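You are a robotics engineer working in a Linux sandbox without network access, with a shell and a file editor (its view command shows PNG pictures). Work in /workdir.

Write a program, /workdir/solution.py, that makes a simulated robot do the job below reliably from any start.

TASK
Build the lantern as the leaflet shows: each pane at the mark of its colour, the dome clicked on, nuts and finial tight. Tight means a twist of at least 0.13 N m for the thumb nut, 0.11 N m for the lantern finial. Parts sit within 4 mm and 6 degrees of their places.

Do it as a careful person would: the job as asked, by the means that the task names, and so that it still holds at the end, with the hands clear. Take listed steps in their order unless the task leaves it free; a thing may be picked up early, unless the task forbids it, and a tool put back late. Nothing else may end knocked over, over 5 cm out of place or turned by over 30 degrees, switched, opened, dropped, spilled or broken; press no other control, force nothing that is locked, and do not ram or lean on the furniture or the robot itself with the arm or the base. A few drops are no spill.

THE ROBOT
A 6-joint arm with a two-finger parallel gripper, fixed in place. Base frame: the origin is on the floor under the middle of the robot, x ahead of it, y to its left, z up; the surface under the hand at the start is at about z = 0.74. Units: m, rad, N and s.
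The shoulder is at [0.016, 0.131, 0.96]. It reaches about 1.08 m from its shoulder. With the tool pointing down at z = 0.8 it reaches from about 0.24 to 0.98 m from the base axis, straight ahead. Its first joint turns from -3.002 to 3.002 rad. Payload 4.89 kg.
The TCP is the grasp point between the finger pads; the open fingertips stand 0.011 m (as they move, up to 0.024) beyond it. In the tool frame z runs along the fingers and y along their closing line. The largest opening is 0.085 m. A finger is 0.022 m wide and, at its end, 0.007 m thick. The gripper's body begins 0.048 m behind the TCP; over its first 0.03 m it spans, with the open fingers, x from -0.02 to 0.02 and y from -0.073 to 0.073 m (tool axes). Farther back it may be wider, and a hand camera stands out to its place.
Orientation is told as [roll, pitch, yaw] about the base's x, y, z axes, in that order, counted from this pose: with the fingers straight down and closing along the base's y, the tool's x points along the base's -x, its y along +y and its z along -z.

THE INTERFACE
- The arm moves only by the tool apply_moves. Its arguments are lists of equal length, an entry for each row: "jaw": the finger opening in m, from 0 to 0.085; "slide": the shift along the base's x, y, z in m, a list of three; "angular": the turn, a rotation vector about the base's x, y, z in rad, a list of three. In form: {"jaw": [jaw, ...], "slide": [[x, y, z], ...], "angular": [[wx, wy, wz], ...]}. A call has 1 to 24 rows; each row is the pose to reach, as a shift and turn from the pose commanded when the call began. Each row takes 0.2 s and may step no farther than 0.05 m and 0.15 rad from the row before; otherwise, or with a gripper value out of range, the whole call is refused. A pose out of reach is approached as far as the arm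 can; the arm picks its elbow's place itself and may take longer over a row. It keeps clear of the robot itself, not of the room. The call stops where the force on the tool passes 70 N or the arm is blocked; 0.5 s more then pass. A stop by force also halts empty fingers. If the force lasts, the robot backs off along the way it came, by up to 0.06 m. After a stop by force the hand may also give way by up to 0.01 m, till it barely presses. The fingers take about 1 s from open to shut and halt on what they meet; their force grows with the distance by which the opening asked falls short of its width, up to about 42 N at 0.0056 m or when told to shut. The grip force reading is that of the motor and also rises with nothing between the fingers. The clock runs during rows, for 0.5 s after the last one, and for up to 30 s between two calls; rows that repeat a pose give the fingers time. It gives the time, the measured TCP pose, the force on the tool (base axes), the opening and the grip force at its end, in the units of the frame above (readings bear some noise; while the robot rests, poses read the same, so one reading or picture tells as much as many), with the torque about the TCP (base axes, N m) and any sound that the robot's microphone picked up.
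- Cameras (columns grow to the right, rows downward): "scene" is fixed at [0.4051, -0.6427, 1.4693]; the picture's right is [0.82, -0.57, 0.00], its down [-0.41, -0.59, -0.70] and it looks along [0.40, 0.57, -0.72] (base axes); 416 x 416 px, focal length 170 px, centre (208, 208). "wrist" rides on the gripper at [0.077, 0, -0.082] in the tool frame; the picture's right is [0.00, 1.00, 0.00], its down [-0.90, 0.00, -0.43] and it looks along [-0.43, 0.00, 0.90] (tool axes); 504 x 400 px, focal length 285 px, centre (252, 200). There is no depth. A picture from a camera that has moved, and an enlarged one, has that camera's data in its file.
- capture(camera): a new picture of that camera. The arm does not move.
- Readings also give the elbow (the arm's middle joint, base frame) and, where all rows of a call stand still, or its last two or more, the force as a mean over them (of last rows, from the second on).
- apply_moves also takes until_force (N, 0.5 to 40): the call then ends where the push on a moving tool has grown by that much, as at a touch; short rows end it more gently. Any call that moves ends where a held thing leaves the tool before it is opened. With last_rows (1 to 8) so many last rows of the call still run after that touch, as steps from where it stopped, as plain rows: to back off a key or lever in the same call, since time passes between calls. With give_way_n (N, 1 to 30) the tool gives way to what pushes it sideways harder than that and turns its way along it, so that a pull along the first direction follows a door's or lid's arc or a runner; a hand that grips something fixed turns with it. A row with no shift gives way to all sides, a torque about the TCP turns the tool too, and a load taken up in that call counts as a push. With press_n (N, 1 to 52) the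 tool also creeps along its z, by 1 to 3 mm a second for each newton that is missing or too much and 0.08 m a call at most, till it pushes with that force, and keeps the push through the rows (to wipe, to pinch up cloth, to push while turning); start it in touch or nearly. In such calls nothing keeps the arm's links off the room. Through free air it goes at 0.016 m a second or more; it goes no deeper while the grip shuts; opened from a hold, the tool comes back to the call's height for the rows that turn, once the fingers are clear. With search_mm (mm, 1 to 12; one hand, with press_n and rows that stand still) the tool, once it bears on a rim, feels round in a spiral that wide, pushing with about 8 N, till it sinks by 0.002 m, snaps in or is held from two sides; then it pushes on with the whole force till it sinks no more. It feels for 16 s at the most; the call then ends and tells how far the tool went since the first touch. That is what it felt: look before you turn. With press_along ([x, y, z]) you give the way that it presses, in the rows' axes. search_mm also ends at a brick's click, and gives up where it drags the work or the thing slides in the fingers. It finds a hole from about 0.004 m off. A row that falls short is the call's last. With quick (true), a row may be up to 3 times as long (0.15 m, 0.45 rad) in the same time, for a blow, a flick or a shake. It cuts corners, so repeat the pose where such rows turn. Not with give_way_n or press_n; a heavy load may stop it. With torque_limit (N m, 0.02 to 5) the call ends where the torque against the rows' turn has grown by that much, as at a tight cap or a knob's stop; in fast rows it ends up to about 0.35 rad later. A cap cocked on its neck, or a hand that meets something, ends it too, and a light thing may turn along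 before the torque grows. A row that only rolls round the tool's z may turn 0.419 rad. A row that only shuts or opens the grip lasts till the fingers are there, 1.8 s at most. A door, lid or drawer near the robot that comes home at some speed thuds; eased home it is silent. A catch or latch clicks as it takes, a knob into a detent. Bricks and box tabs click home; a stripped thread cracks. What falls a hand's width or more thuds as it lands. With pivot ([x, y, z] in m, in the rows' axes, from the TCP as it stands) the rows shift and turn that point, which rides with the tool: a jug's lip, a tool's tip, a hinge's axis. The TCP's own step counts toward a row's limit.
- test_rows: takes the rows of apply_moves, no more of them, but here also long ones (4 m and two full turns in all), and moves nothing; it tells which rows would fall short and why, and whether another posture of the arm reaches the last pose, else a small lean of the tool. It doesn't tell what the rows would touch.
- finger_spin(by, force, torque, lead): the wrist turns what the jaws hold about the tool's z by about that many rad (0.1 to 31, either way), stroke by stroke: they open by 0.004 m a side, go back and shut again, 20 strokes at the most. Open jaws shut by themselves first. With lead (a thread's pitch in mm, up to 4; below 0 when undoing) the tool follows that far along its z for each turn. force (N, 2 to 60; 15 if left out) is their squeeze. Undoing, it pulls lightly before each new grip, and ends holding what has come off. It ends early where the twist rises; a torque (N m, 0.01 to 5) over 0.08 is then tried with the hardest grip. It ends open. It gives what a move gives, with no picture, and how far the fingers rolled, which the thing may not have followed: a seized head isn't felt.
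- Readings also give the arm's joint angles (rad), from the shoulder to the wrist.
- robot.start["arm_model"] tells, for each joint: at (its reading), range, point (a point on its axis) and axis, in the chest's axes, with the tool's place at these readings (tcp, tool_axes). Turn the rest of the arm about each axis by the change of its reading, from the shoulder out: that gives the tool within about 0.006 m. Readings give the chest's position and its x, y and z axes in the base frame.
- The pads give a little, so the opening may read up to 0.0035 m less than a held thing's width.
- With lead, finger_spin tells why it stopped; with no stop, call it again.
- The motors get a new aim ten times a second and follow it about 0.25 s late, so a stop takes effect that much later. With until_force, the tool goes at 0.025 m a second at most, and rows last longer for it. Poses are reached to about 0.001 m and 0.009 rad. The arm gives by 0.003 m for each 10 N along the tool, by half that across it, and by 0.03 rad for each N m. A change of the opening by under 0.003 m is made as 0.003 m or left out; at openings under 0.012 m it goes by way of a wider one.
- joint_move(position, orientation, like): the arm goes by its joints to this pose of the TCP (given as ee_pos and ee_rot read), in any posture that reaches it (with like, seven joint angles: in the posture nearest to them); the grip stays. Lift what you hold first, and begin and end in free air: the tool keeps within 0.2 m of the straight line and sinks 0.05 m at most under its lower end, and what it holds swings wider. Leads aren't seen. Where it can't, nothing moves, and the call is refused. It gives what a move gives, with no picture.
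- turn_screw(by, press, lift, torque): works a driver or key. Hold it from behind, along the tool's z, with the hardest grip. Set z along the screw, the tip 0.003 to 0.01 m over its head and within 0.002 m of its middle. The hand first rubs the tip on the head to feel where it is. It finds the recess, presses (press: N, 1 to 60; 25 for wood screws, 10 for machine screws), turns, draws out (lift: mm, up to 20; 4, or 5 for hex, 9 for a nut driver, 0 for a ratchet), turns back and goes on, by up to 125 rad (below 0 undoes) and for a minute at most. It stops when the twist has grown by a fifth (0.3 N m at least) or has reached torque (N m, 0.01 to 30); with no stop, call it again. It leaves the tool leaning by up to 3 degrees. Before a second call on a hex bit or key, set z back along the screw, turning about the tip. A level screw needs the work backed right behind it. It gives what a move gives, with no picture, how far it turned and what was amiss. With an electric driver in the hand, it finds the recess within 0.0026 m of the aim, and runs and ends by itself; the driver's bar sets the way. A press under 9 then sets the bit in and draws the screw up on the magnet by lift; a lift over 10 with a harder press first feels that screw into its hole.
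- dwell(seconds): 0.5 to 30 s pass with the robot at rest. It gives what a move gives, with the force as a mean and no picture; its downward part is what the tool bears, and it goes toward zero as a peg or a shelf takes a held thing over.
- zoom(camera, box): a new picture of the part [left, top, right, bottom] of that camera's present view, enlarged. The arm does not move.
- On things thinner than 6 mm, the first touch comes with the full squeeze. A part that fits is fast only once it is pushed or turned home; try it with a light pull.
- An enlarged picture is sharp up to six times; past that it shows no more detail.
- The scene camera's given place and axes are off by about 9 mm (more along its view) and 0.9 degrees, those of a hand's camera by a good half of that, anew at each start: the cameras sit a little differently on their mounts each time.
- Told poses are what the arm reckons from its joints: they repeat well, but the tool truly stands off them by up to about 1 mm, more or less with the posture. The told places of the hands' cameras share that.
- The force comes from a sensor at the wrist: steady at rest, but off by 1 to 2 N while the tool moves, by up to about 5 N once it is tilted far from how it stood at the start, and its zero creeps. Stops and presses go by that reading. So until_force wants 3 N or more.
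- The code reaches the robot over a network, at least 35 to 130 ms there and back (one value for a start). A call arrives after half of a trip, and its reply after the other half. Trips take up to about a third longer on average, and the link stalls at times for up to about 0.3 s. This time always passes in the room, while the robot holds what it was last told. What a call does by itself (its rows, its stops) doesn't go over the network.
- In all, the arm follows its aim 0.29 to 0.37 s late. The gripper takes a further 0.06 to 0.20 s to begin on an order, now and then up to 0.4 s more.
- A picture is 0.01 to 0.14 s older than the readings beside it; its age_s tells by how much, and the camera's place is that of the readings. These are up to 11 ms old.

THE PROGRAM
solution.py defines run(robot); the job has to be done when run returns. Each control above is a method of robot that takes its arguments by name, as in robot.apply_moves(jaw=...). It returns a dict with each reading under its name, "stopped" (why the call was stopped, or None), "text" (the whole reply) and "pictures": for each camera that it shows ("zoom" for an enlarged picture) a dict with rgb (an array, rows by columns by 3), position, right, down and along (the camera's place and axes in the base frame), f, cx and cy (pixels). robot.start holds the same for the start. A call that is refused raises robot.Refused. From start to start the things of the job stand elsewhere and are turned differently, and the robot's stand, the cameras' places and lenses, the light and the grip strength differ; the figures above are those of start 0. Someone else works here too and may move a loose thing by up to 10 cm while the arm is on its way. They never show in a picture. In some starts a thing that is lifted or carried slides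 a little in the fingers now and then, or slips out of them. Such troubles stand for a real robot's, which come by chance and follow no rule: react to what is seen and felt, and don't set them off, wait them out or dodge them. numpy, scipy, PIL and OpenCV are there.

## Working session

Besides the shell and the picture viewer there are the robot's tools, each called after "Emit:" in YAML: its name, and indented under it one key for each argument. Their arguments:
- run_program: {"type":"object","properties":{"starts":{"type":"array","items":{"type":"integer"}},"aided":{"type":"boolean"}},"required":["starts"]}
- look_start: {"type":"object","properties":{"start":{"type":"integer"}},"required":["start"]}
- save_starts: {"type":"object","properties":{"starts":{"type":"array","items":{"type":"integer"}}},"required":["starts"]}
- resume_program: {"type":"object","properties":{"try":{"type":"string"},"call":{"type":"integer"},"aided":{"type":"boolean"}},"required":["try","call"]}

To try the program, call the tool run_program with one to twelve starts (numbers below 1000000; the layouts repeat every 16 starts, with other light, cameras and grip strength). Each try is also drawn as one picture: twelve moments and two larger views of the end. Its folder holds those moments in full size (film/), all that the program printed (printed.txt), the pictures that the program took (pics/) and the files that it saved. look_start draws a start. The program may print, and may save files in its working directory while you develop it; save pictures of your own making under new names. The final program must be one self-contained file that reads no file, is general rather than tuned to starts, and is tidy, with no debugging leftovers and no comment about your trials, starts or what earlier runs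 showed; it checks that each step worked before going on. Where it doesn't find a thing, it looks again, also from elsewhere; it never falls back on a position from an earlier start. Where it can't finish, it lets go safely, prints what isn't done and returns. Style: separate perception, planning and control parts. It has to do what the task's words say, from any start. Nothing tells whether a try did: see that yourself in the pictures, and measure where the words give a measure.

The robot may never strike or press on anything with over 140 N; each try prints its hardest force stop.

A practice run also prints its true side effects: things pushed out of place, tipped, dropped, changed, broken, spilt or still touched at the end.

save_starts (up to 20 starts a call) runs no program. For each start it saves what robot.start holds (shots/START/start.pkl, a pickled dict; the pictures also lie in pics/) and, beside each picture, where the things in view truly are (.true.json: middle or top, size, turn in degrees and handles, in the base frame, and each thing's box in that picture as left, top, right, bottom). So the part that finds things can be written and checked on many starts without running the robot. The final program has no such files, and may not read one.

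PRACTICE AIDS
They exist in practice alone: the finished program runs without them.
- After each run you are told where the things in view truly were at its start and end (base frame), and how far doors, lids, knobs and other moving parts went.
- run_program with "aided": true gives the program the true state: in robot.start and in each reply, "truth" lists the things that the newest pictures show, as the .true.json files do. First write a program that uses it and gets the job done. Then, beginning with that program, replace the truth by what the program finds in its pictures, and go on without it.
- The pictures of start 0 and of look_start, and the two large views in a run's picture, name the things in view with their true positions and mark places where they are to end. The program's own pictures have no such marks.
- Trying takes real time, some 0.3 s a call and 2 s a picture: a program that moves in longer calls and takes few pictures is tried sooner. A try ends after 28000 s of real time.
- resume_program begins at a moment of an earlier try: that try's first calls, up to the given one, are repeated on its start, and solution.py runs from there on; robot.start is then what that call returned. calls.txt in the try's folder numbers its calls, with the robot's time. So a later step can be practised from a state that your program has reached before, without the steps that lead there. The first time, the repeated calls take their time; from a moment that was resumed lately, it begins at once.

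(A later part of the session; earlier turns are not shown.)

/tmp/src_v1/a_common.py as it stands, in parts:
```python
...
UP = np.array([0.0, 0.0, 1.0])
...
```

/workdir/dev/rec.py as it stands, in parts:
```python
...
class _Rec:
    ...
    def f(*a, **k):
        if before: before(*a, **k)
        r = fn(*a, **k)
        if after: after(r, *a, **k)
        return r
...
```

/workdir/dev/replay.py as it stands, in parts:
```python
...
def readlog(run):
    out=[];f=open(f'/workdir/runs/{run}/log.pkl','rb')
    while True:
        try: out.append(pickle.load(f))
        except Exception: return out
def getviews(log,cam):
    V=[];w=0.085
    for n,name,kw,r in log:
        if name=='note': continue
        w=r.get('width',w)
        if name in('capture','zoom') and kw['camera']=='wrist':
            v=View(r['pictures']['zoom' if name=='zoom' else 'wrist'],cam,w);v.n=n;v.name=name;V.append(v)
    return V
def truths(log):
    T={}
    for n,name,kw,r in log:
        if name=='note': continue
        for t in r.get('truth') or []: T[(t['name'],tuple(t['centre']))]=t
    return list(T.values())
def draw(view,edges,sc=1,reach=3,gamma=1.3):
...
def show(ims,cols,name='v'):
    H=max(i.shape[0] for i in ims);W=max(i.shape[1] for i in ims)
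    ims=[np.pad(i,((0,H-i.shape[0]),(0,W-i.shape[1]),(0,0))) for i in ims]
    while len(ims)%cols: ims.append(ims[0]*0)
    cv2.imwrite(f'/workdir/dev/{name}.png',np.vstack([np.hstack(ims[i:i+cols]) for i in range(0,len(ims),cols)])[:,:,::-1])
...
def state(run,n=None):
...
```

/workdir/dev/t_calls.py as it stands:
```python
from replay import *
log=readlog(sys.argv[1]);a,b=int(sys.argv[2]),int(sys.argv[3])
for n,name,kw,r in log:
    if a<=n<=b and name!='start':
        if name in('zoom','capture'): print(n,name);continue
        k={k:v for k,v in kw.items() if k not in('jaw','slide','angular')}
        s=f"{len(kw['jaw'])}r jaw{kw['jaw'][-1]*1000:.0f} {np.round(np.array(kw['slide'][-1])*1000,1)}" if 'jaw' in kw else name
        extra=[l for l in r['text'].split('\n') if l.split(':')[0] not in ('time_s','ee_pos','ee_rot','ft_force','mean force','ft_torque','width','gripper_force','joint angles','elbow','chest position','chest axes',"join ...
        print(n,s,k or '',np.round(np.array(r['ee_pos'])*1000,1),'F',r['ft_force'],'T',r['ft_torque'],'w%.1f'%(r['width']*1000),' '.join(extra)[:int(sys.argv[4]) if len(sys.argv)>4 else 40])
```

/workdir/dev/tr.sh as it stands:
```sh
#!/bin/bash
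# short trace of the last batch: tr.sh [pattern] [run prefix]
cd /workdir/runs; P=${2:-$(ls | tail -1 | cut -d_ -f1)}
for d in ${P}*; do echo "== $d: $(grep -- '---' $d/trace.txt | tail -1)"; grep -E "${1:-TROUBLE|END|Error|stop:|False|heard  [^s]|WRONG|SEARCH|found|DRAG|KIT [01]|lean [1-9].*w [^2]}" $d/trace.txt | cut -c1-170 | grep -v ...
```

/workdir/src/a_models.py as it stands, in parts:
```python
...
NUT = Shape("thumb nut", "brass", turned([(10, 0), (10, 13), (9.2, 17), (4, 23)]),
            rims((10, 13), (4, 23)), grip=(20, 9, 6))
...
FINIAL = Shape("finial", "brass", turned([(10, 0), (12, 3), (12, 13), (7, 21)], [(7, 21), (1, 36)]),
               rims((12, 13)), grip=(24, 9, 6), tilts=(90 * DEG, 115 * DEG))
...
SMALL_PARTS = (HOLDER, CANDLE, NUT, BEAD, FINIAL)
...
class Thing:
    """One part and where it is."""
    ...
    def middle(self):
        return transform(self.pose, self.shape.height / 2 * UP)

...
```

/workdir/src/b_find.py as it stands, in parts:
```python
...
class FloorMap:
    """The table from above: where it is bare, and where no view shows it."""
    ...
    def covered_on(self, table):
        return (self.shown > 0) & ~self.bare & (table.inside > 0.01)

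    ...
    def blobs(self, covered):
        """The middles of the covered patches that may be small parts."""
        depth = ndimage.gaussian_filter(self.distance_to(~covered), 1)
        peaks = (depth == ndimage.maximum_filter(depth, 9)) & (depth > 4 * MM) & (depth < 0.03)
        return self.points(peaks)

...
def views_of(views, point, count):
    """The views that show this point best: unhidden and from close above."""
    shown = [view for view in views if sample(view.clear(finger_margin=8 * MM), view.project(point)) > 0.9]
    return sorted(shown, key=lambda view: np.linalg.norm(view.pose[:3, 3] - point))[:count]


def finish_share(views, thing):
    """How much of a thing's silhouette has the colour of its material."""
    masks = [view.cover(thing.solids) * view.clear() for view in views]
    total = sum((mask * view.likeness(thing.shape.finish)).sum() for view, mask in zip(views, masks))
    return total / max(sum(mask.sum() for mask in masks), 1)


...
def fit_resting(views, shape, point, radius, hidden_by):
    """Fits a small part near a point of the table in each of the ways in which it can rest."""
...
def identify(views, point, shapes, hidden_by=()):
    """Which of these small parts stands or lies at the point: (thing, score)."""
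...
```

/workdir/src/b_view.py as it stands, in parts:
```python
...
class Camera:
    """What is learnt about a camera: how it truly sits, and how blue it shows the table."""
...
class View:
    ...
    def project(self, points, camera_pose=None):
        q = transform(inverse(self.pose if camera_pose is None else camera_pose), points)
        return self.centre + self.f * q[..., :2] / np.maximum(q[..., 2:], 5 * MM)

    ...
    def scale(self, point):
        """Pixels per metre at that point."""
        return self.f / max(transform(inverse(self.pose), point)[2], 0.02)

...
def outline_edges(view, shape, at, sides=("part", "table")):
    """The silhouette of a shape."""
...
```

Emit:
run_program:
  starts: [112,113,114,116,118,120]
  aided: true

```text
start 112: the program ran to its end; ended at 1264 s after 686 calls; force stops 0; side effects: none; picture: runs/052_start112/film.png
truly, at the start (base frame, m): lantern cage middle [0.722, 0.36, 0.807], turned -88.0 degrees; lantern pane middle [0.506, 0.697, 0.798], turned 11.0 degrees; lantern pane middle [0.519, 0.626, 0.798], turned 11.0 degrees; lantern pane middle [0.533, 0.555, 0.798], turned 11.0 degrees; lantern pane middle [0.546, 0.484, 0.798], turned 11.0 degrees; lantern pane middle [0.78, 0.747, 0.798], turned 22.0 degrees; lantern pane middle [0.806, 0.68, 0.798], turned 22.0 degrees; lantern pane middle [0.832, 0.613, 0.798], turned 22.0 degrees; lantern pane middle [0.859, 0.546, 0.798], turned 22.0 degrees; candle holder middle [0.892, 0.35, 0.774], turned 17.0 degrees; short candle middle [0.875, 0.405, 0.769], turned -165.0 degrees; lantern crown middle [0.452, 0.228, 0.75], turned 19.0 degrees; thumb nut middle [0.564, 0.049, 0.751], turned 30.0 degrees; thumb nut middle [0.733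, -0.005, 0.751], turned 25.0 degrees; lantern dome middle [0.733, 0.108, 0.804], turned -123.0 degrees; pane holder middle [0.526, 0.591, 0.755], turned -79.0 degrees
truly, at the end (base frame, m):

start 113: the program ran to its end; ended at 1128 s after 613 calls; force stops 0; side effects: none; picture: runs/052_start113/film.png
truly, at the start (base frame, m): lantern cage middle [0.618, 0.35, 0.807], turned -111.0 degrees; lantern pane middle [0.525, 0.76, 0.798], turned 15.0 degrees; lantern pane middle [0.544, 0.69, 0.798], turned 15.0 degrees; lantern pane middle [0.562, 0.621, 0.798], turned 15.0 degrees; lantern pane middle [0.581, 0.551, 0.798], turned 15.0 degrees; lantern pane middle [0.735, 0.698, 0.798], turned -9.0 degrees; lantern pane middle [0.724, 0.627, 0.798], turned -9.0 degrees; lantern pane middle [0.713, 0.556, 0.798], turned -9.0 degrees; candle holder middle [0.812, 0.513, 0.774], turned 178.0 degrees; short candle middle [0.798, 0.36, 0.769], turned -21.0 degrees; lantern crown middle [0.615, 0.116, 0.75], turned -86.0 degrees; lantern bead middle [0.652, -0.14, 0.752], turned 62.0 degrees; thumb nut middle [0.456, -0.069, 0.751], turned -158.0 degrees; thumb nut middle [0.53, -0.143, 0.751], turned 174.0 degrees; lantern dome middle [0.819, 0.079, 0.804], turned -82.0 degrees; lantern finial middle [0.7, -0.023, 0.752], turned 161.0 degrees
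truly, at the end (base frame, m):

start 114: the program ran to its end; ended at 1134 s after 623 calls; force stops 0; side effects: none; picture: runs/052_start114/film.png
truly, at the start (base frame, m): lantern cage middle [0.378, 0.447, 0.807], turned -51.0 degrees; lantern pane middle [0.157, 0.752, 0.798], turned 30.0 degrees; lantern pane middle [0.193, 0.69, 0.798], turned 30.0 degrees; lantern pane middle [0.229, 0.627, 0.798], turned 30.0 degrees; lantern pane middle [0.265, 0.565, 0.798], turned 30.0 degrees; lantern pane middle [0.2, 0.85, 0.798], turned 70.0 degrees; lantern pane middle [0.268, 0.826, 0.798], turned 70.0 degrees; lantern pane middle [0.335, 0.801, 0.798], turned 70.0 degrees; lantern pane middle [0.403, 0.777, 0.798], turned 70.0 degrees; candle holder middle [0.559, 0.557, 0.774], turned 61.0 degrees; short candle middle [0.487, 0.599, 0.769], turned 58.0 degrees; lantern crown middle [0.569, 0.258, 0.75], turned -59.0 degrees; lantern bead middle [0.556, 0.475, 0.752], turned 5.0 degrees; thumb nut middle [0.629, 0.11, 0.751], turned -65.0 degrees; thumb nut middle [0.78, 0.092, 0.751], turned 15.0 degrees; thumb nut middle [0.734, 0.19, 0.751], turned 39.0 degrees
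truly, at the end (base frame, m): lantern cage middle [0.378, 0.447, 0.807], turned -51.0 degrees; lantern pane middle [0.157, 0.752, 0.798], turned 30.0 degrees; lantern pane middle [0.193, 0.69, 0.798], turned 30.0 degrees; lantern pane middle [0.229, 0.627, 0.798], turned 30.0 degrees; lantern pane middle [0.265, 0.565, 0.798], turned 30.0 degrees; lantern pane middle [0.2, 0.85, 0.798], turned 70.0 degrees; lantern pane middle [0.268, 0.826, 0.798], turned 70.0 degrees; lantern pane middle [0.335, 0.801, 0.798], turned 70.0 degrees; lantern pane middle [0.403, 0.777, 0.798], turned 70.0 degrees; candle holder middle [0.357, 0.634, 0.774], turned -177.0 degrees; short candle middle [0.177, 0.436, 0.769], turned -30.0 degrees; lantern crown middle [0.437, 0.137, 0.75], turned -75.0 degrees; lantern bead middle [0.635, 0.483, 0.752], turned 128.0 degrees; thumb nut middle [0.741, 0.317, 0.751], turned 97.0 degrees; thumb nut middle [0.78, 0.092, 0.751], turned 15.0 degrees; thumb nut middle [0.661, 0.0, 0.751], turned -33.0 degrees

start 116: the program ran to its end; ended at 948 s after 555 calls; force stops 0; side effects: none; picture: runs/052_start116/film.png
truly, at the start (base frame, m): lantern cage middle [0.553, 0.26, 0.807], turned -87.0 degrees; lantern pane middle [0.628, 0.654, 0.798], turned 3.0 degrees; lantern pane middle [0.632, 0.582, 0.798], turned 3.0 degrees; lantern pane middle [0.635, 0.51, 0.798], turned 3.0 degrees; lantern pane middle [0.639, 0.438, 0.798], turned 3.0 degrees; lantern pane middle [0.767, 0.553, 0.798], turned 20.0 degrees; lantern pane middle [0.792, 0.485, 0.798], turned 20.0 degrees; lantern pane middle [0.816, 0.417, 0.798], turned 20.0 degrees; lantern pane middle [0.84, 0.35, 0.798], turned 20.0 degrees; candle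 holder middle [0.493, 0.407, 0.774], turned 68.0 degrees; short candle middle [0.731, 0.097, 0.769], turned -133.0 degrees; lantern crown middle [0.534, 0.013, 0.75], turned 136.0 degrees; lantern bead middle [0.919, -0.146, 0.752], turned 34.0 degrees; thumb nut middle [0.578, -0.158, 0.751], turned -13.0 degrees; thumb nut middle [0.765, -0.245, 0.751], turned 37.0 degrees; thumb nut middle [0.676, -0.162, 0.751], turned 140.0 degrees
truly, at the end (base frame, m): lantern cage middle [0.553, 0.26, 0.807], turned -87.0 degrees; lantern pane middle [0.628, 0.654, 0.798], turned 3.0 degrees; lantern pane middle [0.632, 0.582, 0.798], turned 3.0 degrees; lantern pane middle [0.635, 0.51, 0.798], turned 3.0 degrees; lantern pane middle [0.639, 0.438, 0.798], turned 3.0 degrees; lantern pane middle [0.767, 0.553, 0.798], turned 20.0 degrees; lantern pane middle [0.792, 0.485, 0.798], turned 20.0 degrees; lantern pane middle [0.816, 0.417, 0.798], turned 20.0 degrees; lantern pane middle [0.84, 0.35, 0.798], turned 20.0 degrees; candle holder middle [0.432, 0.532, 0.774], turned -125.0 degrees; short candle middle [0.785, 0.193, 0.769], turned 176.0 degrees; lantern crown middle [0.435, 0.138, 0.761], turned 165.0 degrees; lantern bead middle [0.707, -0.057, 0.752], turned -53.0 degrees; thumb nut middle [0.676, -0.162, 0.751], turned 140.0 degrees; lantern dome middle [0.468, -0.191, 0.804], turned -20.0 degrees

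start 118: the program ran to its end; ended at 1178 s after 659 calls; force stops 0; side effects: none; picture: runs/052_start118/film.png
truly, at the start (base frame, m): lantern cage middle [0.52, 0.344, 0.807], turned -174.0 degrees; lantern pane middle [0.502, 0.742, 0.798], turned -13.0 degrees; lantern pane middle [0.486, 0.672, 0.798], turned -13.0 degrees; lantern pane middle [0.469, 0.602, 0.798], turned -13.0 degrees; lantern pane middle [0.453, 0.531, 0.798], turned -13.0 degrees; lantern pane middle [0.66, 0.777, 0.798], turned -8.0 degrees; lantern pane middle [0.65, 0.705, 0.798], turned -8.0 degrees; lantern pane middle [0.639, 0.634, 0.798], turned -8.0 degrees; lantern pane middle [0.629, 0.563, 0.798], turned -8.0 degrees; candle holder middle [0.767, 0.527, 0.774], turned -44.0 degrees; short candle middle [0.864, 0.432, 0.769], turned 18.0 degrees; lantern crown middle [0.631, 0.137, 0.75], turned -88.0 degrees; lantern bead middle [0.793, -0.004, 0.752], turned -42.0 degrees; thumb nut middle [0.468, 0.1, 0.751], turned -39.0 degrees; thumb nut middle [0.665, -0.071, 0.751], turned -36.0 degrees; thumb nut middle [0.671, 0.0, 0.751], turned 39.0 degrees
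truly, at the end (base frame, m): lantern cage middle [0.52, 0.344, 0.807], turned -174.0 degrees; lantern pane middle [0.502, 0.742, 0.798], turned -13.0 degrees; lantern pane middle [0.486, 0.672, 0.798], turned -13.0 degrees; lantern pane middle [0.469, 0.602, 0.798], turned -13.0 degrees; lantern pane middle [0.453, 0.531, 0.798], turned -13.0 degrees; lantern pane middle [0.66, 0.777, 0.798], turned -8.0 degrees; lantern pane middle [0.65, 0.705, 0.798], turned -8.0 degrees; lantern pane middle [0.639, 0.634, 0.798], turned -8.0 degrees; lantern pane middle [0.629, 0.563, 0.798], turned -8.0 degrees; candle holder middle [0.739, 0.317, 0.774], turned 61.0 degrees; short candle middle [0.508, -0.04, 0.769], turned -11.0 degrees; lantern crown middle [0.436, -0.136, 0.75], turned -105.0 degrees; lantern bead middle [0.784, -0.194, 0.752], turned -8.0 degrees; thumb nut middle [0.407, 0.2, 0.751], turned 134.0 degrees; thumb nut middle [0.665, -0.071, 0.751], turned -36.0 degrees; thumb nut middle [0.671, 0.0, 0.751], turned 39.0 degrees

start 120: the program ran to its end; ended at 1153 s after 659 calls; force stops 0; side effects: none; picture: runs/052_start120/film.png
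truly, at the start (base frame, m): lantern cage middle [0.734, 0.321, 0.807], turned -88.0 degrees; lantern pane middle [0.514, 0.372, 0.798], turned -15.0 degrees; candle holder middle [0.879, 0.294, 0.774], turned 83.0 degrees; short candle middle [0.609, 0.219, 0.769], turned -4.0 degrees; lantern crown middle [0.715, 0.069, 0.75], turned -33.0 degrees; lantern bead middle [0.947, 0.153, 0.752], turned 123.0 degrees; thumb nut middle [0.518, -0.077, 0.751], turned 27.0 degrees; thumb nut middle [0.679, -0.105, 0.751], turned 69.0 degrees; thumb nut middle [0.627, -0.103, 0.751], turned 104.0 degrees; thumb nut middle [0.775, -0.192, 0.751], turned 120.0 degrees; lantern dome middle [0.959, 0.02, 0.804], turned -83.0 degrees; lantern finial middle [0.925, -0.084, 0.752], turned 32.0 degrees
truly, at the end (base frame, m): lantern cage middle [0.734, 0.321, 0.807], turned -88.0 degrees; candle holder middle [0.482, 0.155, 0.774], turned 85.0 degrees; short candle middle [0.507, 0.04, 0.769], turned 70.0 degrees; lantern crown middle [0.805, -0.065, 0.75], turned -30.0 degrees; lantern bead middle [1.121, 0.141, 0.752], turned 112.0 degrees; thumb nut middle [0.679, -0.105, 0.751], turned 69.0 degrees; thumb nut middle [0.762, -0.218, 0.751], turned 86.0 degrees; lantern dome middle [0.779, -0.287, 0.775], turned 50.0 degrees; lantern finial middle [0.648, -0.273, 0.758], turned -50.0 degrees
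```

```bash
cd /workdir; dev/tr.sh "TROUBLE|END|Error|WRONG|STRAYS|STROKE|DROPPED|FAILED|KIT [01]|stop:|TRUEHELD.*, [1-9][0-9]" 052 30
```

```text
== 052_start112: [668] --- t=1233 []
[65]   WRONG leaflet [1.029 0.331 0.872]
[65]   WRONG thumb nut [ 0.842 -0.016  0.752]
[91]   STRAYS ['candle holder']
[95]   DROPPED candle holder moved [   2.2 -122.7  -17.5] lean 90
[161]   STRAYS ['candle']
[161]   DROPPED candle moved [-11.4  24.  -18.8] lean 90
[246]   STRAYS ['thumb nut']
[250]   DROPPED thumb nut moved [  41.6 -192.6    0. ] lean 0
[296]   STRAYS ['bead']
[296]   DROPPED bead moved [-77.4  26.2   0. ] lean 0
[329]   TRUEHELD [([0.459, -0.034, 0.767], 180)]
[389] TROUBLE no finial is to be seen
[438] TROUBLE no finial is to be seen
[491] TROUBLE no finial is to be seen
[491] FAILED finial no finial is to be seen
[520]   STRAYS ['thumb nut']
[524]   DROPPED thumb nut moved [-52.3 -74.6  -1.5] lean 90
[607]   DROPPED dome moved [68.1  3.9  0. ] lean 0
[668]   DROPPED crown moved [  3.9 -17.9   0. ] lean 0
[686] END
== 052_start113: [595] --- t=1096 []
[64]   WRONG leaflet [0.991 0.296 0.871]
[86]   STRAYS ['candle holder']
[90]   DROPPED candle holder moved [-94.7 -71.7 -17.5] lean 90
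[171]   STRAYS ['candle']
[171]   DROPPED candle moved [-53.3  22.3 -18.8] lean 90
[259]   DROPPED thumb nut moved [-5.9 -2.9  0. ] lean 0
[305]   STRAYS ['bead']
[305]   DROPPED bead moved [ 0.3 59.   0. ] lean 0
[337]   TRUEHELD [([0.787, -0.195, 0.767], 180)]
[381]   DROPPED finial moved [0. 0. 0.] lean 0
[391]   TRUEHELD [([0.7, -0.023, 0.752], 90)]
[426]   STRAYS ['thumb nut']
[426]   DROPPED thumb nut moved [-46.9   8.5  -1.5] lean 90
[453] TROUBLE the thumb nut is not between the fingers
[466] TROUBLE a part slipped out of the fingers
[479]   STRAYS ['thumb nut']
[548]   DROPPED dome moved [-60. -10.   0.] lean 0
[595]   DROPPED crown moved [ 1.  14.7  0. ] lean 0
[613] END
== 052_start114: [603] --- t=1099 []
[51]   WRONG leaflet [0.621 0.847 0.871]
[79]   STRAYS ['candle holder']
[88]   DROPPED candle holder moved [-19.8  41.6 -17.5] lean 90
[151]   STRAYS ['candle']
[151]   DROPPED candle moved [-16.6  36.6 -18.8] lean 90
[219]   STRAYS ['thumb nut']
[250]   STRAYS ['thumb nut']
[254]   DROPPED thumb nut moved [ 45.  157.4  -1.5] lean 90
[321]   STRAYS ['bead']
[321]   DROPPED bead moved [-7.4 50.9  2. ] lean 90
[349]   TRUEHELD [([0.635, 0.482, 0.767], 180)]
[403]   STRAYS ['finial']
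[403]   DROPPED finial moved [-31.4 -37.9  -9.2] lean 115
[414] TROUBLE a part slipped out of the fingers
[428]   STRAYS ['finial']
[491]   STRAYS ['thumb nut']
[491]   DROPPED thumb nut moved [-43.4 -59.5  -1.5] lean 90
[555]   DROPPED dome moved [-0.5 14.   0. ] lean 0
[603]   DROPPED crown moved [-4.2 16.4  0. ] lean 0
[623] END
== 052_start116: [536] --- t=916 []
[56]   WRONG leaflet [1.005 0.286 0.871]
[84]   STRAYS ['candle holder']
[84]   DROPPED candle holder moved [-57.2  33.7 -17.5] lean 90
[150]   STRAYS ['candle']
[150]   DROPPED candle moved [ -0.1  52.7 -18.8] lean 90
[217]   STRAYS ['thumb nut']
[217]   DROPPED thumb nut moved [ 1.2 -7.3 -1.5] lean 90
[282]   STRAYS ['bead']
[282]   DROPPED bead moved [-27.8   7.4   0. ] lean 0
[332]   TRUEHELD [([0.709, -0.056, 0.767], 180)]
[375]   DROPPED finial moved [0. 0. 0.] lean 0
[420]   STRAYS ['thumb nut']
[424]   DROPPED thumb nut moved [-87.1 -68.2  -1.5] lean 90
[489]   DROPPED dome moved [-18.7 -62.2   0. ] lean 0
[536]   DROPPED crown moved [ 0.9 36.1  0. ] lean 0
[555] END
== 052_start118: [639] --- t=1141 []
[56]   WRONG leaflet [0.98  0.414 0.871]
[76]   STRAYS ['candle holder']
[76]   DROPPED candle holder moved [ 14.9 -20.3 -17.5] lean 90
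[136]   STRAYS ['candle']
[136]   DROPPED candle moved [-23.2  -1.8   0. ] lean 0
[184]   STRAYS ['thumb nut']
[184]   DROPPED thumb nut moved [-21.4  80.9  -1.5] lean 90
[237]   STRAYS ['bead']
[265]   STRAYS ['bead', 'finial']
[269]   DROPPED bead moved [23.3 -6.7  0. ] lean 0
[302]   TRUEHELD [([0.786, -0.194, 0.767], 180)]
[353]   STRAYS ['finial']
[357]   DROPPED finial moved [-60.2  11.8  -9.2] lean 115
[439]   STRAYS ['thumb nut']
[443]   DROPPED thumb nut moved [ 66.9 -67.9  -1.5] lean 90
[509]   DROPPED dome moved [65.   4.6  0. ] lean 0
[545] TROUBLE the dome is nowhere to be seen
[567] TROUBLE no dome is to be seen
[589] TROUBLE no dome is to be seen
[611] TROUBLE no dome is to be seen
[611] FAILED dome no dome is to be seen
[639]   DROPPED crown moved [-18.5   8.1   0. ] lean 0
[659] END
== 052_start120: [640] --- t=1120 []
[49]   WRONG leaflet [1.078 0.383 0.871]
[68]   DROPPED candle holder moved [0. 0. 0.] lean 0
[116]   STRAYS ['candle']
[116]   DROPPED candle moved [ -9.5 -39.5 -18.8] lean 90
[168]   STRAYS ['thumb nut']
[194]   STRAYS ['thumb nut']
[194]   DROPPED thumb nut moved [ 11.4 -98.4   0. ] lean 0
[262]   STRAYS ['bead']
[262]   DROPPED bead moved [173.1 -11.6   0. ] lean 0
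[264]   STROKE bead None
[264] TROUBLE no grasp reaches the bead
[267]   STROKE bead None
[267] TROUBLE no grasp reaches the bead
[270]   STROKE bead None
[270] TROUBLE no grasp reaches the bead
[273]   STROKE bead None
[273] TROUBLE no grasp reaches the bead
[273] FAILED bead no grasp reaches the bead
[342]   STRAYS ['finial']
[342]   DROPPED finial moved [86.1 -6.6 -9.2] lean 115
[407]   STRAYS ['thumb nut']
[407]   DROPPED thumb nut moved [12.2 17.4 -1.5] lean 90
[491]   STRAYS ['thumb nut']
[515] TROUBLE the dome is nowhere to be seen
[515]   DROPPED dome moved [-17.2   3.5   0. ] lean 0
[539] TROUBLE no dome is to be seen
[563] TROUBLE no dome is to be seen
[587] TROUBLE no dome is to be seen
[611] TROUBLE no dome is to be seen
[611] FAILED dome no dome is to be seen
```

```bash
cd /workdir/dev; ls ../runs/052_start112 | grep state | tr '\n' ' '; cat > t37.py <<'EOF'
from replay import *
run=sys.argv[1]; log=readlog(run); ns=sorted(int(f.split('_')[-1][:-4]) for f in glob.glob(f'/workdir/runs/{run}/state_*.pkl'))
cam,sc=state(run,ns[1]); V=[v for v in getviews(log,cam) if v.n<=ns[1]]
print([(str(t),t.middle[:2].round(3),t.upright) for t in sc.things if t.shape in SMALL_PARTS]); print([(t['name'],t['centre'],t['tilt'],t['yaw']) for t in truths([e for e in log if e[0]<ns[1]]) if 'nut' in t['name'] or 'finial' in t['name']])
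P=np.r_[eval(sys.argv[2]),sc.height]
S=[v for v in V if v.name=='capture']; Z=[v for v in V if v.name=='zoom' and np.linalg.norm(v.project(P)-v.size/2)<120]; print([v.n for v in Z])
fl=FloorMap(S,sc.height); B=fl.blobs(fl.covered_on(sc.floor)); B=B[np.linalg.norm(B-P,axis=1)<0.04]; print(B)
ims=[]
for vs in (views_of(S,P,3),Z):
  if not vs: continue
  for b in B[:1]:
    for sh in (NUT,FINIAL):
        fits=fit_resting(vs,sh,b,0.008,[]); print(sh.name,['%.2f/%d/%.2f'%(f.share,f.count,finish_share(vs,Thing(sh,f.pose))) for f in fits])
        p=max(fits,key=lambda f:f.share).pose
        for v in vs[:3]:
            k=int(round(5000/v.scale(P))); im=draw(v,[outline_edges(v,sh,p)],k); c=(v.project(P+0.01*UP)*k).astype(int); im=np.pad(im,((130,130),(130,130),(0,0))); ims.append(im[c[1]:c[1]+260,c[0]:c[0]+260])
show(ims,6)
EOF
python3 t37.py 052_start112 "0.842,-0.016"
```

```text
state_0.pkl state_134.pkl state_145.pkl state_161.pkl state_218.pkl state_229.pkl state_250.pkl state_269.pkl state_279.pkl state_296.pkl state_338.pkl state_491.pkl state_492.pkl state_503.pkl state_524.pkl state_581.pkl state_591.pkl state_607.pkl state_625.pkl state_65.pkl state_651.pkl state_668.pkl state_75.pkl state_95.pkl [('bead', array([ 0.633, -0.044]), np.True_), ('candle', array([0.875, 0.405]), np.True_), ('candle holder', array([0.892, 0.349]), np.True_), ('thumb nut', array([ 0.627, -0.105]), np.True_), ('thumb nut', array([ 0.842, -0.016]), np.True_), ('thumb nut', array([0.565, 0.048]), np.True_), ('thumb nut', array([ 0.733, -0.006]), np.True_)]
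[('thumb nut', [0.564, 0.049, 0.751], 0, 30.0), ('thumb nut', [0.733, -0.005, 0.751], 0, 25.0), ('thumb nut', [0.606, -0.144, 0.751], 0, -13.0), ('thumb nut', [0.627, -0.104, 0.751], 0, 175.0), ('lantern finial', [0.831, -0.016, 0.752], 90, -177.0)]
[]
[[ 0.843  -0.018   0.7408]]
thumb nut ['0.70/45/0.91', '0.68/49/0.82', '0.64/46/0.79']
finial ['0.66/48/0.84', '0.62/53/0.80', '0.31/24/0.50', '0.59/49/0.80', '0.20/17/0.74']
```

View /workdir/dev/v.png

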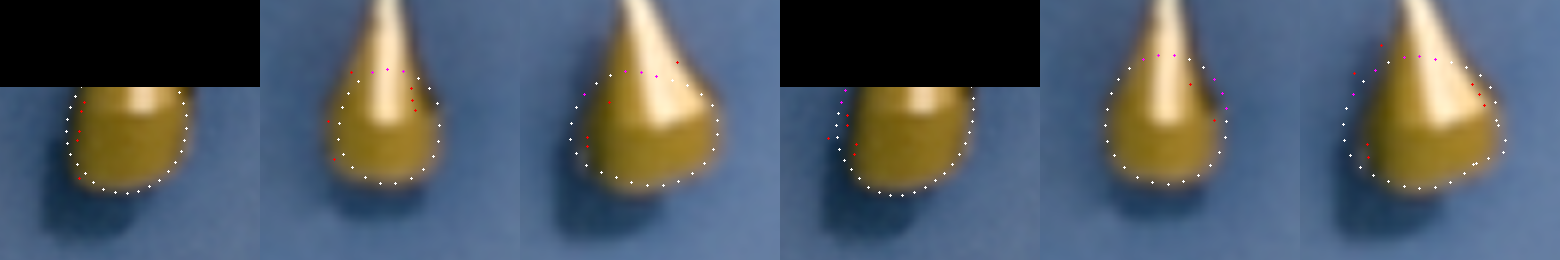

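```bash
cd /workdir/dev; cat > t38.py <<'EOF'
from replay import *
ims=[]
for run in sys.argv[1:]:
    log=readlog(run); ns=sorted(int(f.split('_')[-1][:-4]) for f in glob.glob(f'/workdir/runs/{run}/state_*.pkl'))
    cam,sc=state(run,ns[1]); S=[v for v in getviews(log,cam) if v.n<=ns[1] and v.name=='capture']
    T=[t for t in truths([e for e in log if e[0]<ns[1]]) if 'nut' in t['name'] or 'finial' in t['name']]
    fl=FloorMap(S,sc.height); B=fl.blobs(fl.covered_on(sc.floor)); out=[]
    for t in T:
        b=B[np.linalg.norm((B-t['centre'])[:,:2],axis=1).argmin()]; vs=views_of(S,b,3)
        r=[identify(vs,b,[sh]) for sh in (NUT,FINIAL)]
        out.append(('F' if 'finial' in t['name'] else 'n')+' %.2f/%.2f'%(r[0][1],r[1][1])+('' if 'nut' in t['name'] else ' err %.0f'%(1000*np.linalg.norm((r[1][0].middle-t['centre'])[:2]))))
        if 'finial' in t['name']:
            v=vs[1];P=r[1][0].middle
            k=int(round(4000/v.scale(P))); im=draw(v,[outline_edges(v,FINIAL,r[1][0].pose)],k); c=(v.project(P)*k).astype(int); im=np.pad(im,((100,100),(100,100),(0,0))); ims.append(im[c[1]:c[1]+200,c[0]:c[0]+200])
    print(run,' | '.join(out))
show(ims,7)
EOF
python3 t38.py $(ls ../runs | grep -E "^(052|041)")
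```

```text
041_start81 n 0.81/0.30 | n 0.59/0.28 | n 0.81/0.33 | n 0.63/0.34 | F 0.43/0.68 err 1
041_start82 n 1.00/0.41 | n 0.97/0.41 | n 0.86/0.37 | F 0.59/0.74 err 1 | n 0.89/0.34
041_start84 n 0.86/0.35 | F 0.65/0.62 err 2 | n 0.68/0.32 | n 0.71/0.32 | n 0.68/0.36
041_start86 n 0.91/0.41 | n 0.78/0.34 | n 0.86/0.32 | n 0.82/0.40 | F 0.59/0.82 err 1
041_start88 n 0.74/0.32 | n 0.61/0.25 | n 0.82/0.30 | n 0.52/0.29 | F 0.63/0.75 err 1
041_start90 n 0.50/0.23 | n 0.51/0.25 | n 0.56/0.24 | n 0.50/0.23 | F 0.58/0.62 err 2
041_start93 n 0.67/0.33 | n 0.66/0.32 | n 0.58/0.33 | F 0.49/0.62 err 3 | n 0.57/0.35
041_start94 n 0.57/0.32 | n 0.42/0.22 | n 0.67/0.35 | n 0.49/0.28 | F 0.54/0.63 err 1
052_start112 n 0.70/0.31 | n 0.69/0.32 | n 0.65/0.35 | n 0.75/0.30 | F 0.70/0.66 err 9
052_start113 n 0.82/0.32 | n 0.60/0.32 | F 0.43/0.61 err 1 | n 0.80/0.30 | n 0.69/0.33
052_start114 n 0.96/0.45 | n 0.85/0.43 | n 0.84/0.43 | F 0.51/0.73 err 1 | n 0.81/0.41
052_start116 n 0.84/0.35 | n 0.70/0.31 | n 0.77/0.29 | n 0.78/0.35 | F 0.55/0.62 err 1
052_start118 n 0.82/0.40 | n 0.72/0.30 | n 0.64/0.32 | n 0.75/0.35 | F 0.60/0.82 err 0
052_start120 n 0.89/0.37 | n 0.88/0.30 | n 0.97/0.46 | n 0.84/0.38 | F 0.66/0.90 err 1
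```

View /workdir/dev/v.png

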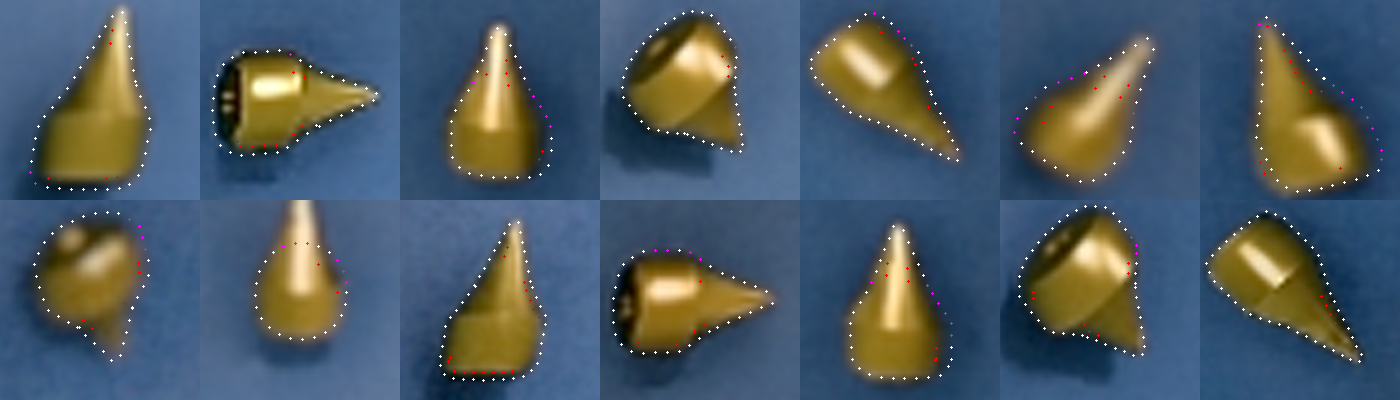

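```bash
cd /workdir/dev; awk -F'[][]' '$2>=426 && $2<=482' ../runs/052_start113/trace.txt | grep -v "grasp" | cut -c1-130; python3 t_calls.py 052_start113 428 466 60 | grep -v zoom | cut -c1-170 | awk '$1==434||$1==435||$1==436||$1==437||$1>=450&&$1<=453||$1>=462'; awk -F'[][]' '$2>=403 && $2<=416' ../runs/052_start114/trace.txt | cut -c1-130 | uniq; cat > t39.py <<'EOF'
from replay import *
ims=[]
for a in sys.argv[1:]:
    run,ns=a.split(':'); V={v.n:v for v in getviews(readlog(run),Camera())}
    lo,hi=map(int,ns.split('-'))
    for n in V:
        if lo<=n<=hi:
            im=cv2.resize(V[n].rgb,None,fx=.6,fy=.6,interpolation=cv2.INTER_AREA);cv2.putText(im,run[-3:]+':'+str(n),(3,12),0,.45,(255,255,255),1);ims.append(im)
show(ims,5)
EOF
python3 t39.py 052_start113:428-466 052_start114:404-414 052_start118:510-523 052_start120:485-491
```

```text
[426]   STRAYS ['thumb nut']
[426]   found thumb nut [ 0.357 -0.18   0.75 ] upright False
[426]   DROPPED thumb nut moved [-46.9   8.5  -1.5] lean 90
[426] --- t=785 again
[426] --- t=785 []
[429]   refit thumb nut [0.1 0.4 0. ] r[0. 0. 1.] 0.99 281
[435]   hold thumb nut [ 0.5 -0.5  0. ] r[ 0.  -0.1 -0. ] 0.95 289 w19.6
[435]      true-held [-21.1  44.4  -0.9] tilt 0 yaw 31.5
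[438]   hold thumb nut [ 0.  0. -0.] r[ 0.  -0.1  0. ] 0.97 294 w19.6
[438]      true-held [13.4 -0.5 19.6] tilt 0 yaw -41.7
[442]   lower 0.0 [ 0.3 -0.6  1.3]
[448]   refit thumb nut [-3.2 -0.9  0. ] r[0.  0.  0.1] 0.97 358
[453] TROUBLE the thumb nut is not between the fingers
[458]   refit thumb nut [0.4 2.2 0. ] r[0.  0.  1.7] 0.99 366
[464]   hold thumb nut [0.7 0.9 0.1] r[0.  0.1 0. ] 0.94 252 w15.7
[464]      true-held [-14.8  -2.    7.6] tilt 0 yaw 43.7
[466] TROUBLE a part slipped out of the fingers
[469]   refit thumb nut [5.8 5.5 0. ] r[0. 0. 7.] 0.98 316
[469]   shows thumb nut False
[471]   refit thumb nut [-0.2  4.3  0. ] r[0.  0.  4.5] 0.38 107
[471]   shows thumb nut False
[471]   SEARCH thumb nut
[479]   STRAYS ['thumb nut']
434 2r jaw0 [0. 0. 0.]  [ 360.9 -192.3  768.2] F [0.3, 0.0, 0.3] T [0.02, 0.05, 0.01] w19.6 
436 5r jaw0 [ 0.  0. 15.]  [ 360.7 -192.   783.6] F [0.4, -0.4, -0.2] T [0.06, 0.06, 0.0] w19.6 
437 17r jaw0 [ 33.4 -10.4   5. ]  [ 393.9 -202.2  788.5] F [0.1, -1.0, -0.4] T [0.14, 0.02, 0.01] w19.6 
450 9r jaw38 [ 14.3   7.7 -25.6] {'until_force': 6.0} [ 382.  -208.4  772.8] F [1.4, 0.3, -0.5] T [-0.02, 0.16, 0.06] w38.3 
451 4r jaw38 [-0.4  0.7  0.2]  [ 382.1 -207.4  772.7] F [1.4, 0.5, -0.2] T [-0.06, 0.18, 0.05] w38.3 
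452 2r jaw38 [-0.5 -0.3  0.3]  [ 380.9 -208.1  773.7] F [1.3, 0.9, -0.3] T [-0.09, 0.16, 0.03] w38.3 
453 2r jaw0 [0. 0. 0.]  [ 380.7 -208.1  774.7] F [0.9, 0.3, 2.3] T [-0.06, 0.12, 0.03] w14.8 
462 4r jaw38 [0.6 0.5 0.2]  [ 382.3 -205.7  772.7] F [1.0, 0.6, -0.2] T [-0.07, 0.13, 0.03] w38.3 
463 2r jaw0 [0. 0. 0.]  [ 381.8 -206.   773.6] F [0.9, 0.0, 2.0] T [-0.02, 0.09, 0.04] w15.7 
465 5r jaw0 [ 0.  0. 15.]  [ 382.5 -205.6  788.4] F [1.3, 0.4, -0.8] T [-0.02, 0.15, 0.05] w15.7 
466 16r jaw0 [47.2  6.9 -5. ]  [ 400.2 -203.5  786.5] F [-0.4, 0.2, 0.2] T [-0.03, -0.06, -0.01] w0.0 stopped in row 6: the held thing left the tool; the commande
[403]   STRAYS ['finial']
[403]   found finial [0.485 0.05  0.757] upright False
[403]   DROPPED finial moved [-31.4 -37.9  -9.2] lean 115
[403] --- t=732 again
[403] --- t=732 []
[403]   grasp finial [0.485 0.05  0.757] lean 70 w 24
[406]   refit finial [-0.7 -0.3  0. ] r[0.  0.  0.1] 0.91 189
[413]   hold finial [-0.3 -0.3  0. ] r[ 0.  -0.1  0. ] 0.39 77 w19.6
[413]      true-held [ 1.4 -0.2  5.4] tilt 115 yaw 17.5
[414] TROUBLE a part slipped out of the fingers
```

View /workdir/dev/v.png

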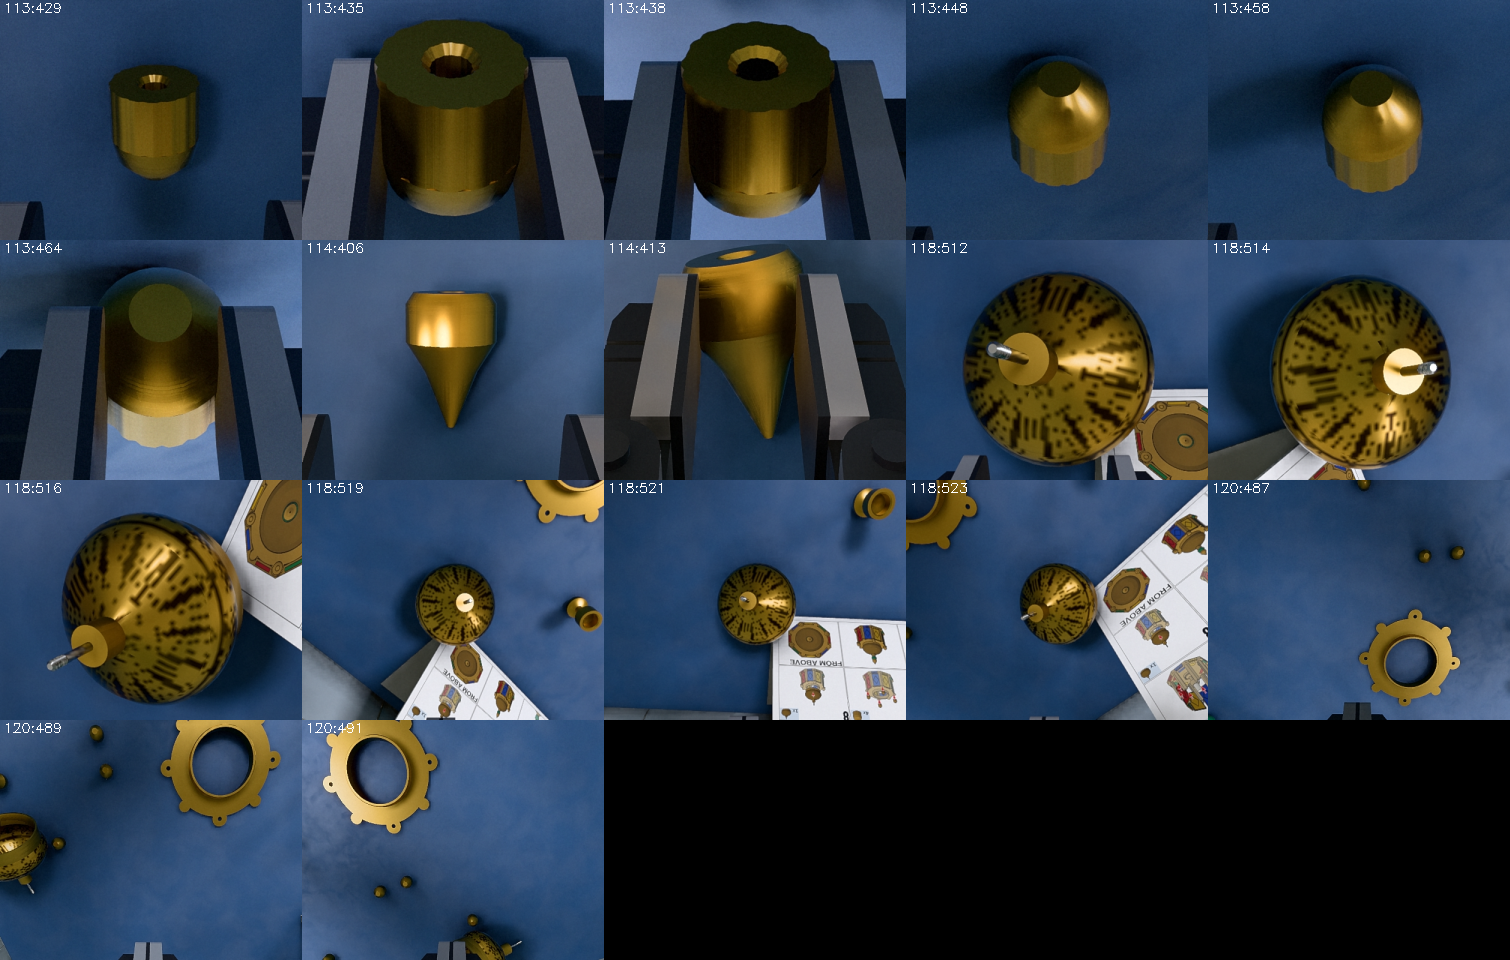

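```bash
cd /workdir/dev; awk -F'[][]' '$2>=426 && $2<=466' ../runs/052_start113/trace.txt | grep  "grasp" | uniq | cut -c1-130;  awk -F'[][]' '$2>=500 && $2<=530' ../runs/052_start118/trace.txt | uniq | cut -c1-130; python3 - <<'EOF'
from replay import *
log=readlog('052_start118')
print({(tuple(t['centre']),t['tilt']) for n,_,_,r in log if 505<n<525 for t in r.get('truth') or [] if 'dome' in t['name']})
log=readlog('052_start113')
for n,name,kw,r in log:
    if n in (442,443,444,452): print(n,r['ee_pos'],r['ee_rot'])
print({(tuple(t['centre']),t['tilt']) for n,_,_,r in log if 445<n<460 for t in r.get('truth') or [] if 'nut' in t['name']})
cam,sc=state('052_start113',426); print([(str(t),t.middle.round(3)) for t in sc.things if np.linalg.norm(t.middle[:2]-[0.39,-0.2])<0.25])
EOF
```

```text
[426]   grasp thumb nut [ 0.493 -0.25   0.75 ] lean 60 w 20
[426]   grasp thumb nut [ 0.493 -0.25   0.75 ] lean 45 w 20
[426]   grasp thumb nut [ 0.357 -0.18   0.75 ] lean 90 w 20
[436]   grasp thumb nut [ 0.406 -0.2    0.75 ] lean 60 w 20
[436]   grasp thumb nut [ 0.406 -0.2    0.75 ] lean 45 w 20
[444]   grasp thumb nut [ 0.406 -0.2    0.75 ] lean 60 w 20
[455]   grasp thumb nut [ 0.403 -0.201  0.75 ] lean 60 w 20
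[500]   refit dome [3.1 2.5 0. ] r[0. 0. 0.] 0.05 15
[500]   shows dome False
[502]   refit dome [-0.2 -1.   0. ] r[0. 0. 0.] 0.04 12
[502]   shows dome False
[502]   SEARCH dome
[509]   found dome [0.88  0.175 0.74 ] upright True
[509]   DROPPED dome moved [65.   4.6  0. ] lean 0
[509] --- t=928 again
[509] --- t=928 []
[509]   grasp dome [0.88  0.175 0.74 ] lean 0 w 22
[512]   refit dome [0.6 4.4 0. ] r[0. 0. 0.] 0.24 59
[514]   refit dome [0.4 1.2 0. ] r[0. 0. 0.] 0.32 75
[516]   refit dome [ 3.8 -7.5  0. ] r[0. 0. 0.] 0.33 81
[516]   SEARCH dome
{((0.863, 0.17, 0.821), 25)}
442 [0.3939, -0.202, 0.7685] [0.002, 0.002, -3.004]
443 [0.3939, -0.202, 0.7685] [0.002, 0.002, -3.012]
444 [0.3942, -0.2021, 0.7982] [0.002, 0.002, -3.012]
452 [0.3809, -0.2081, 0.7737] [0.262, -0.512, 0.005]
set()
[('thumb nut', array([ 0.359, -0.191,  0.75 ])), ('finial', array([ 0.604, -0.254,  0.758])), ('thumb nut', array([ 0.528, -0.144,  0.752]))]
```

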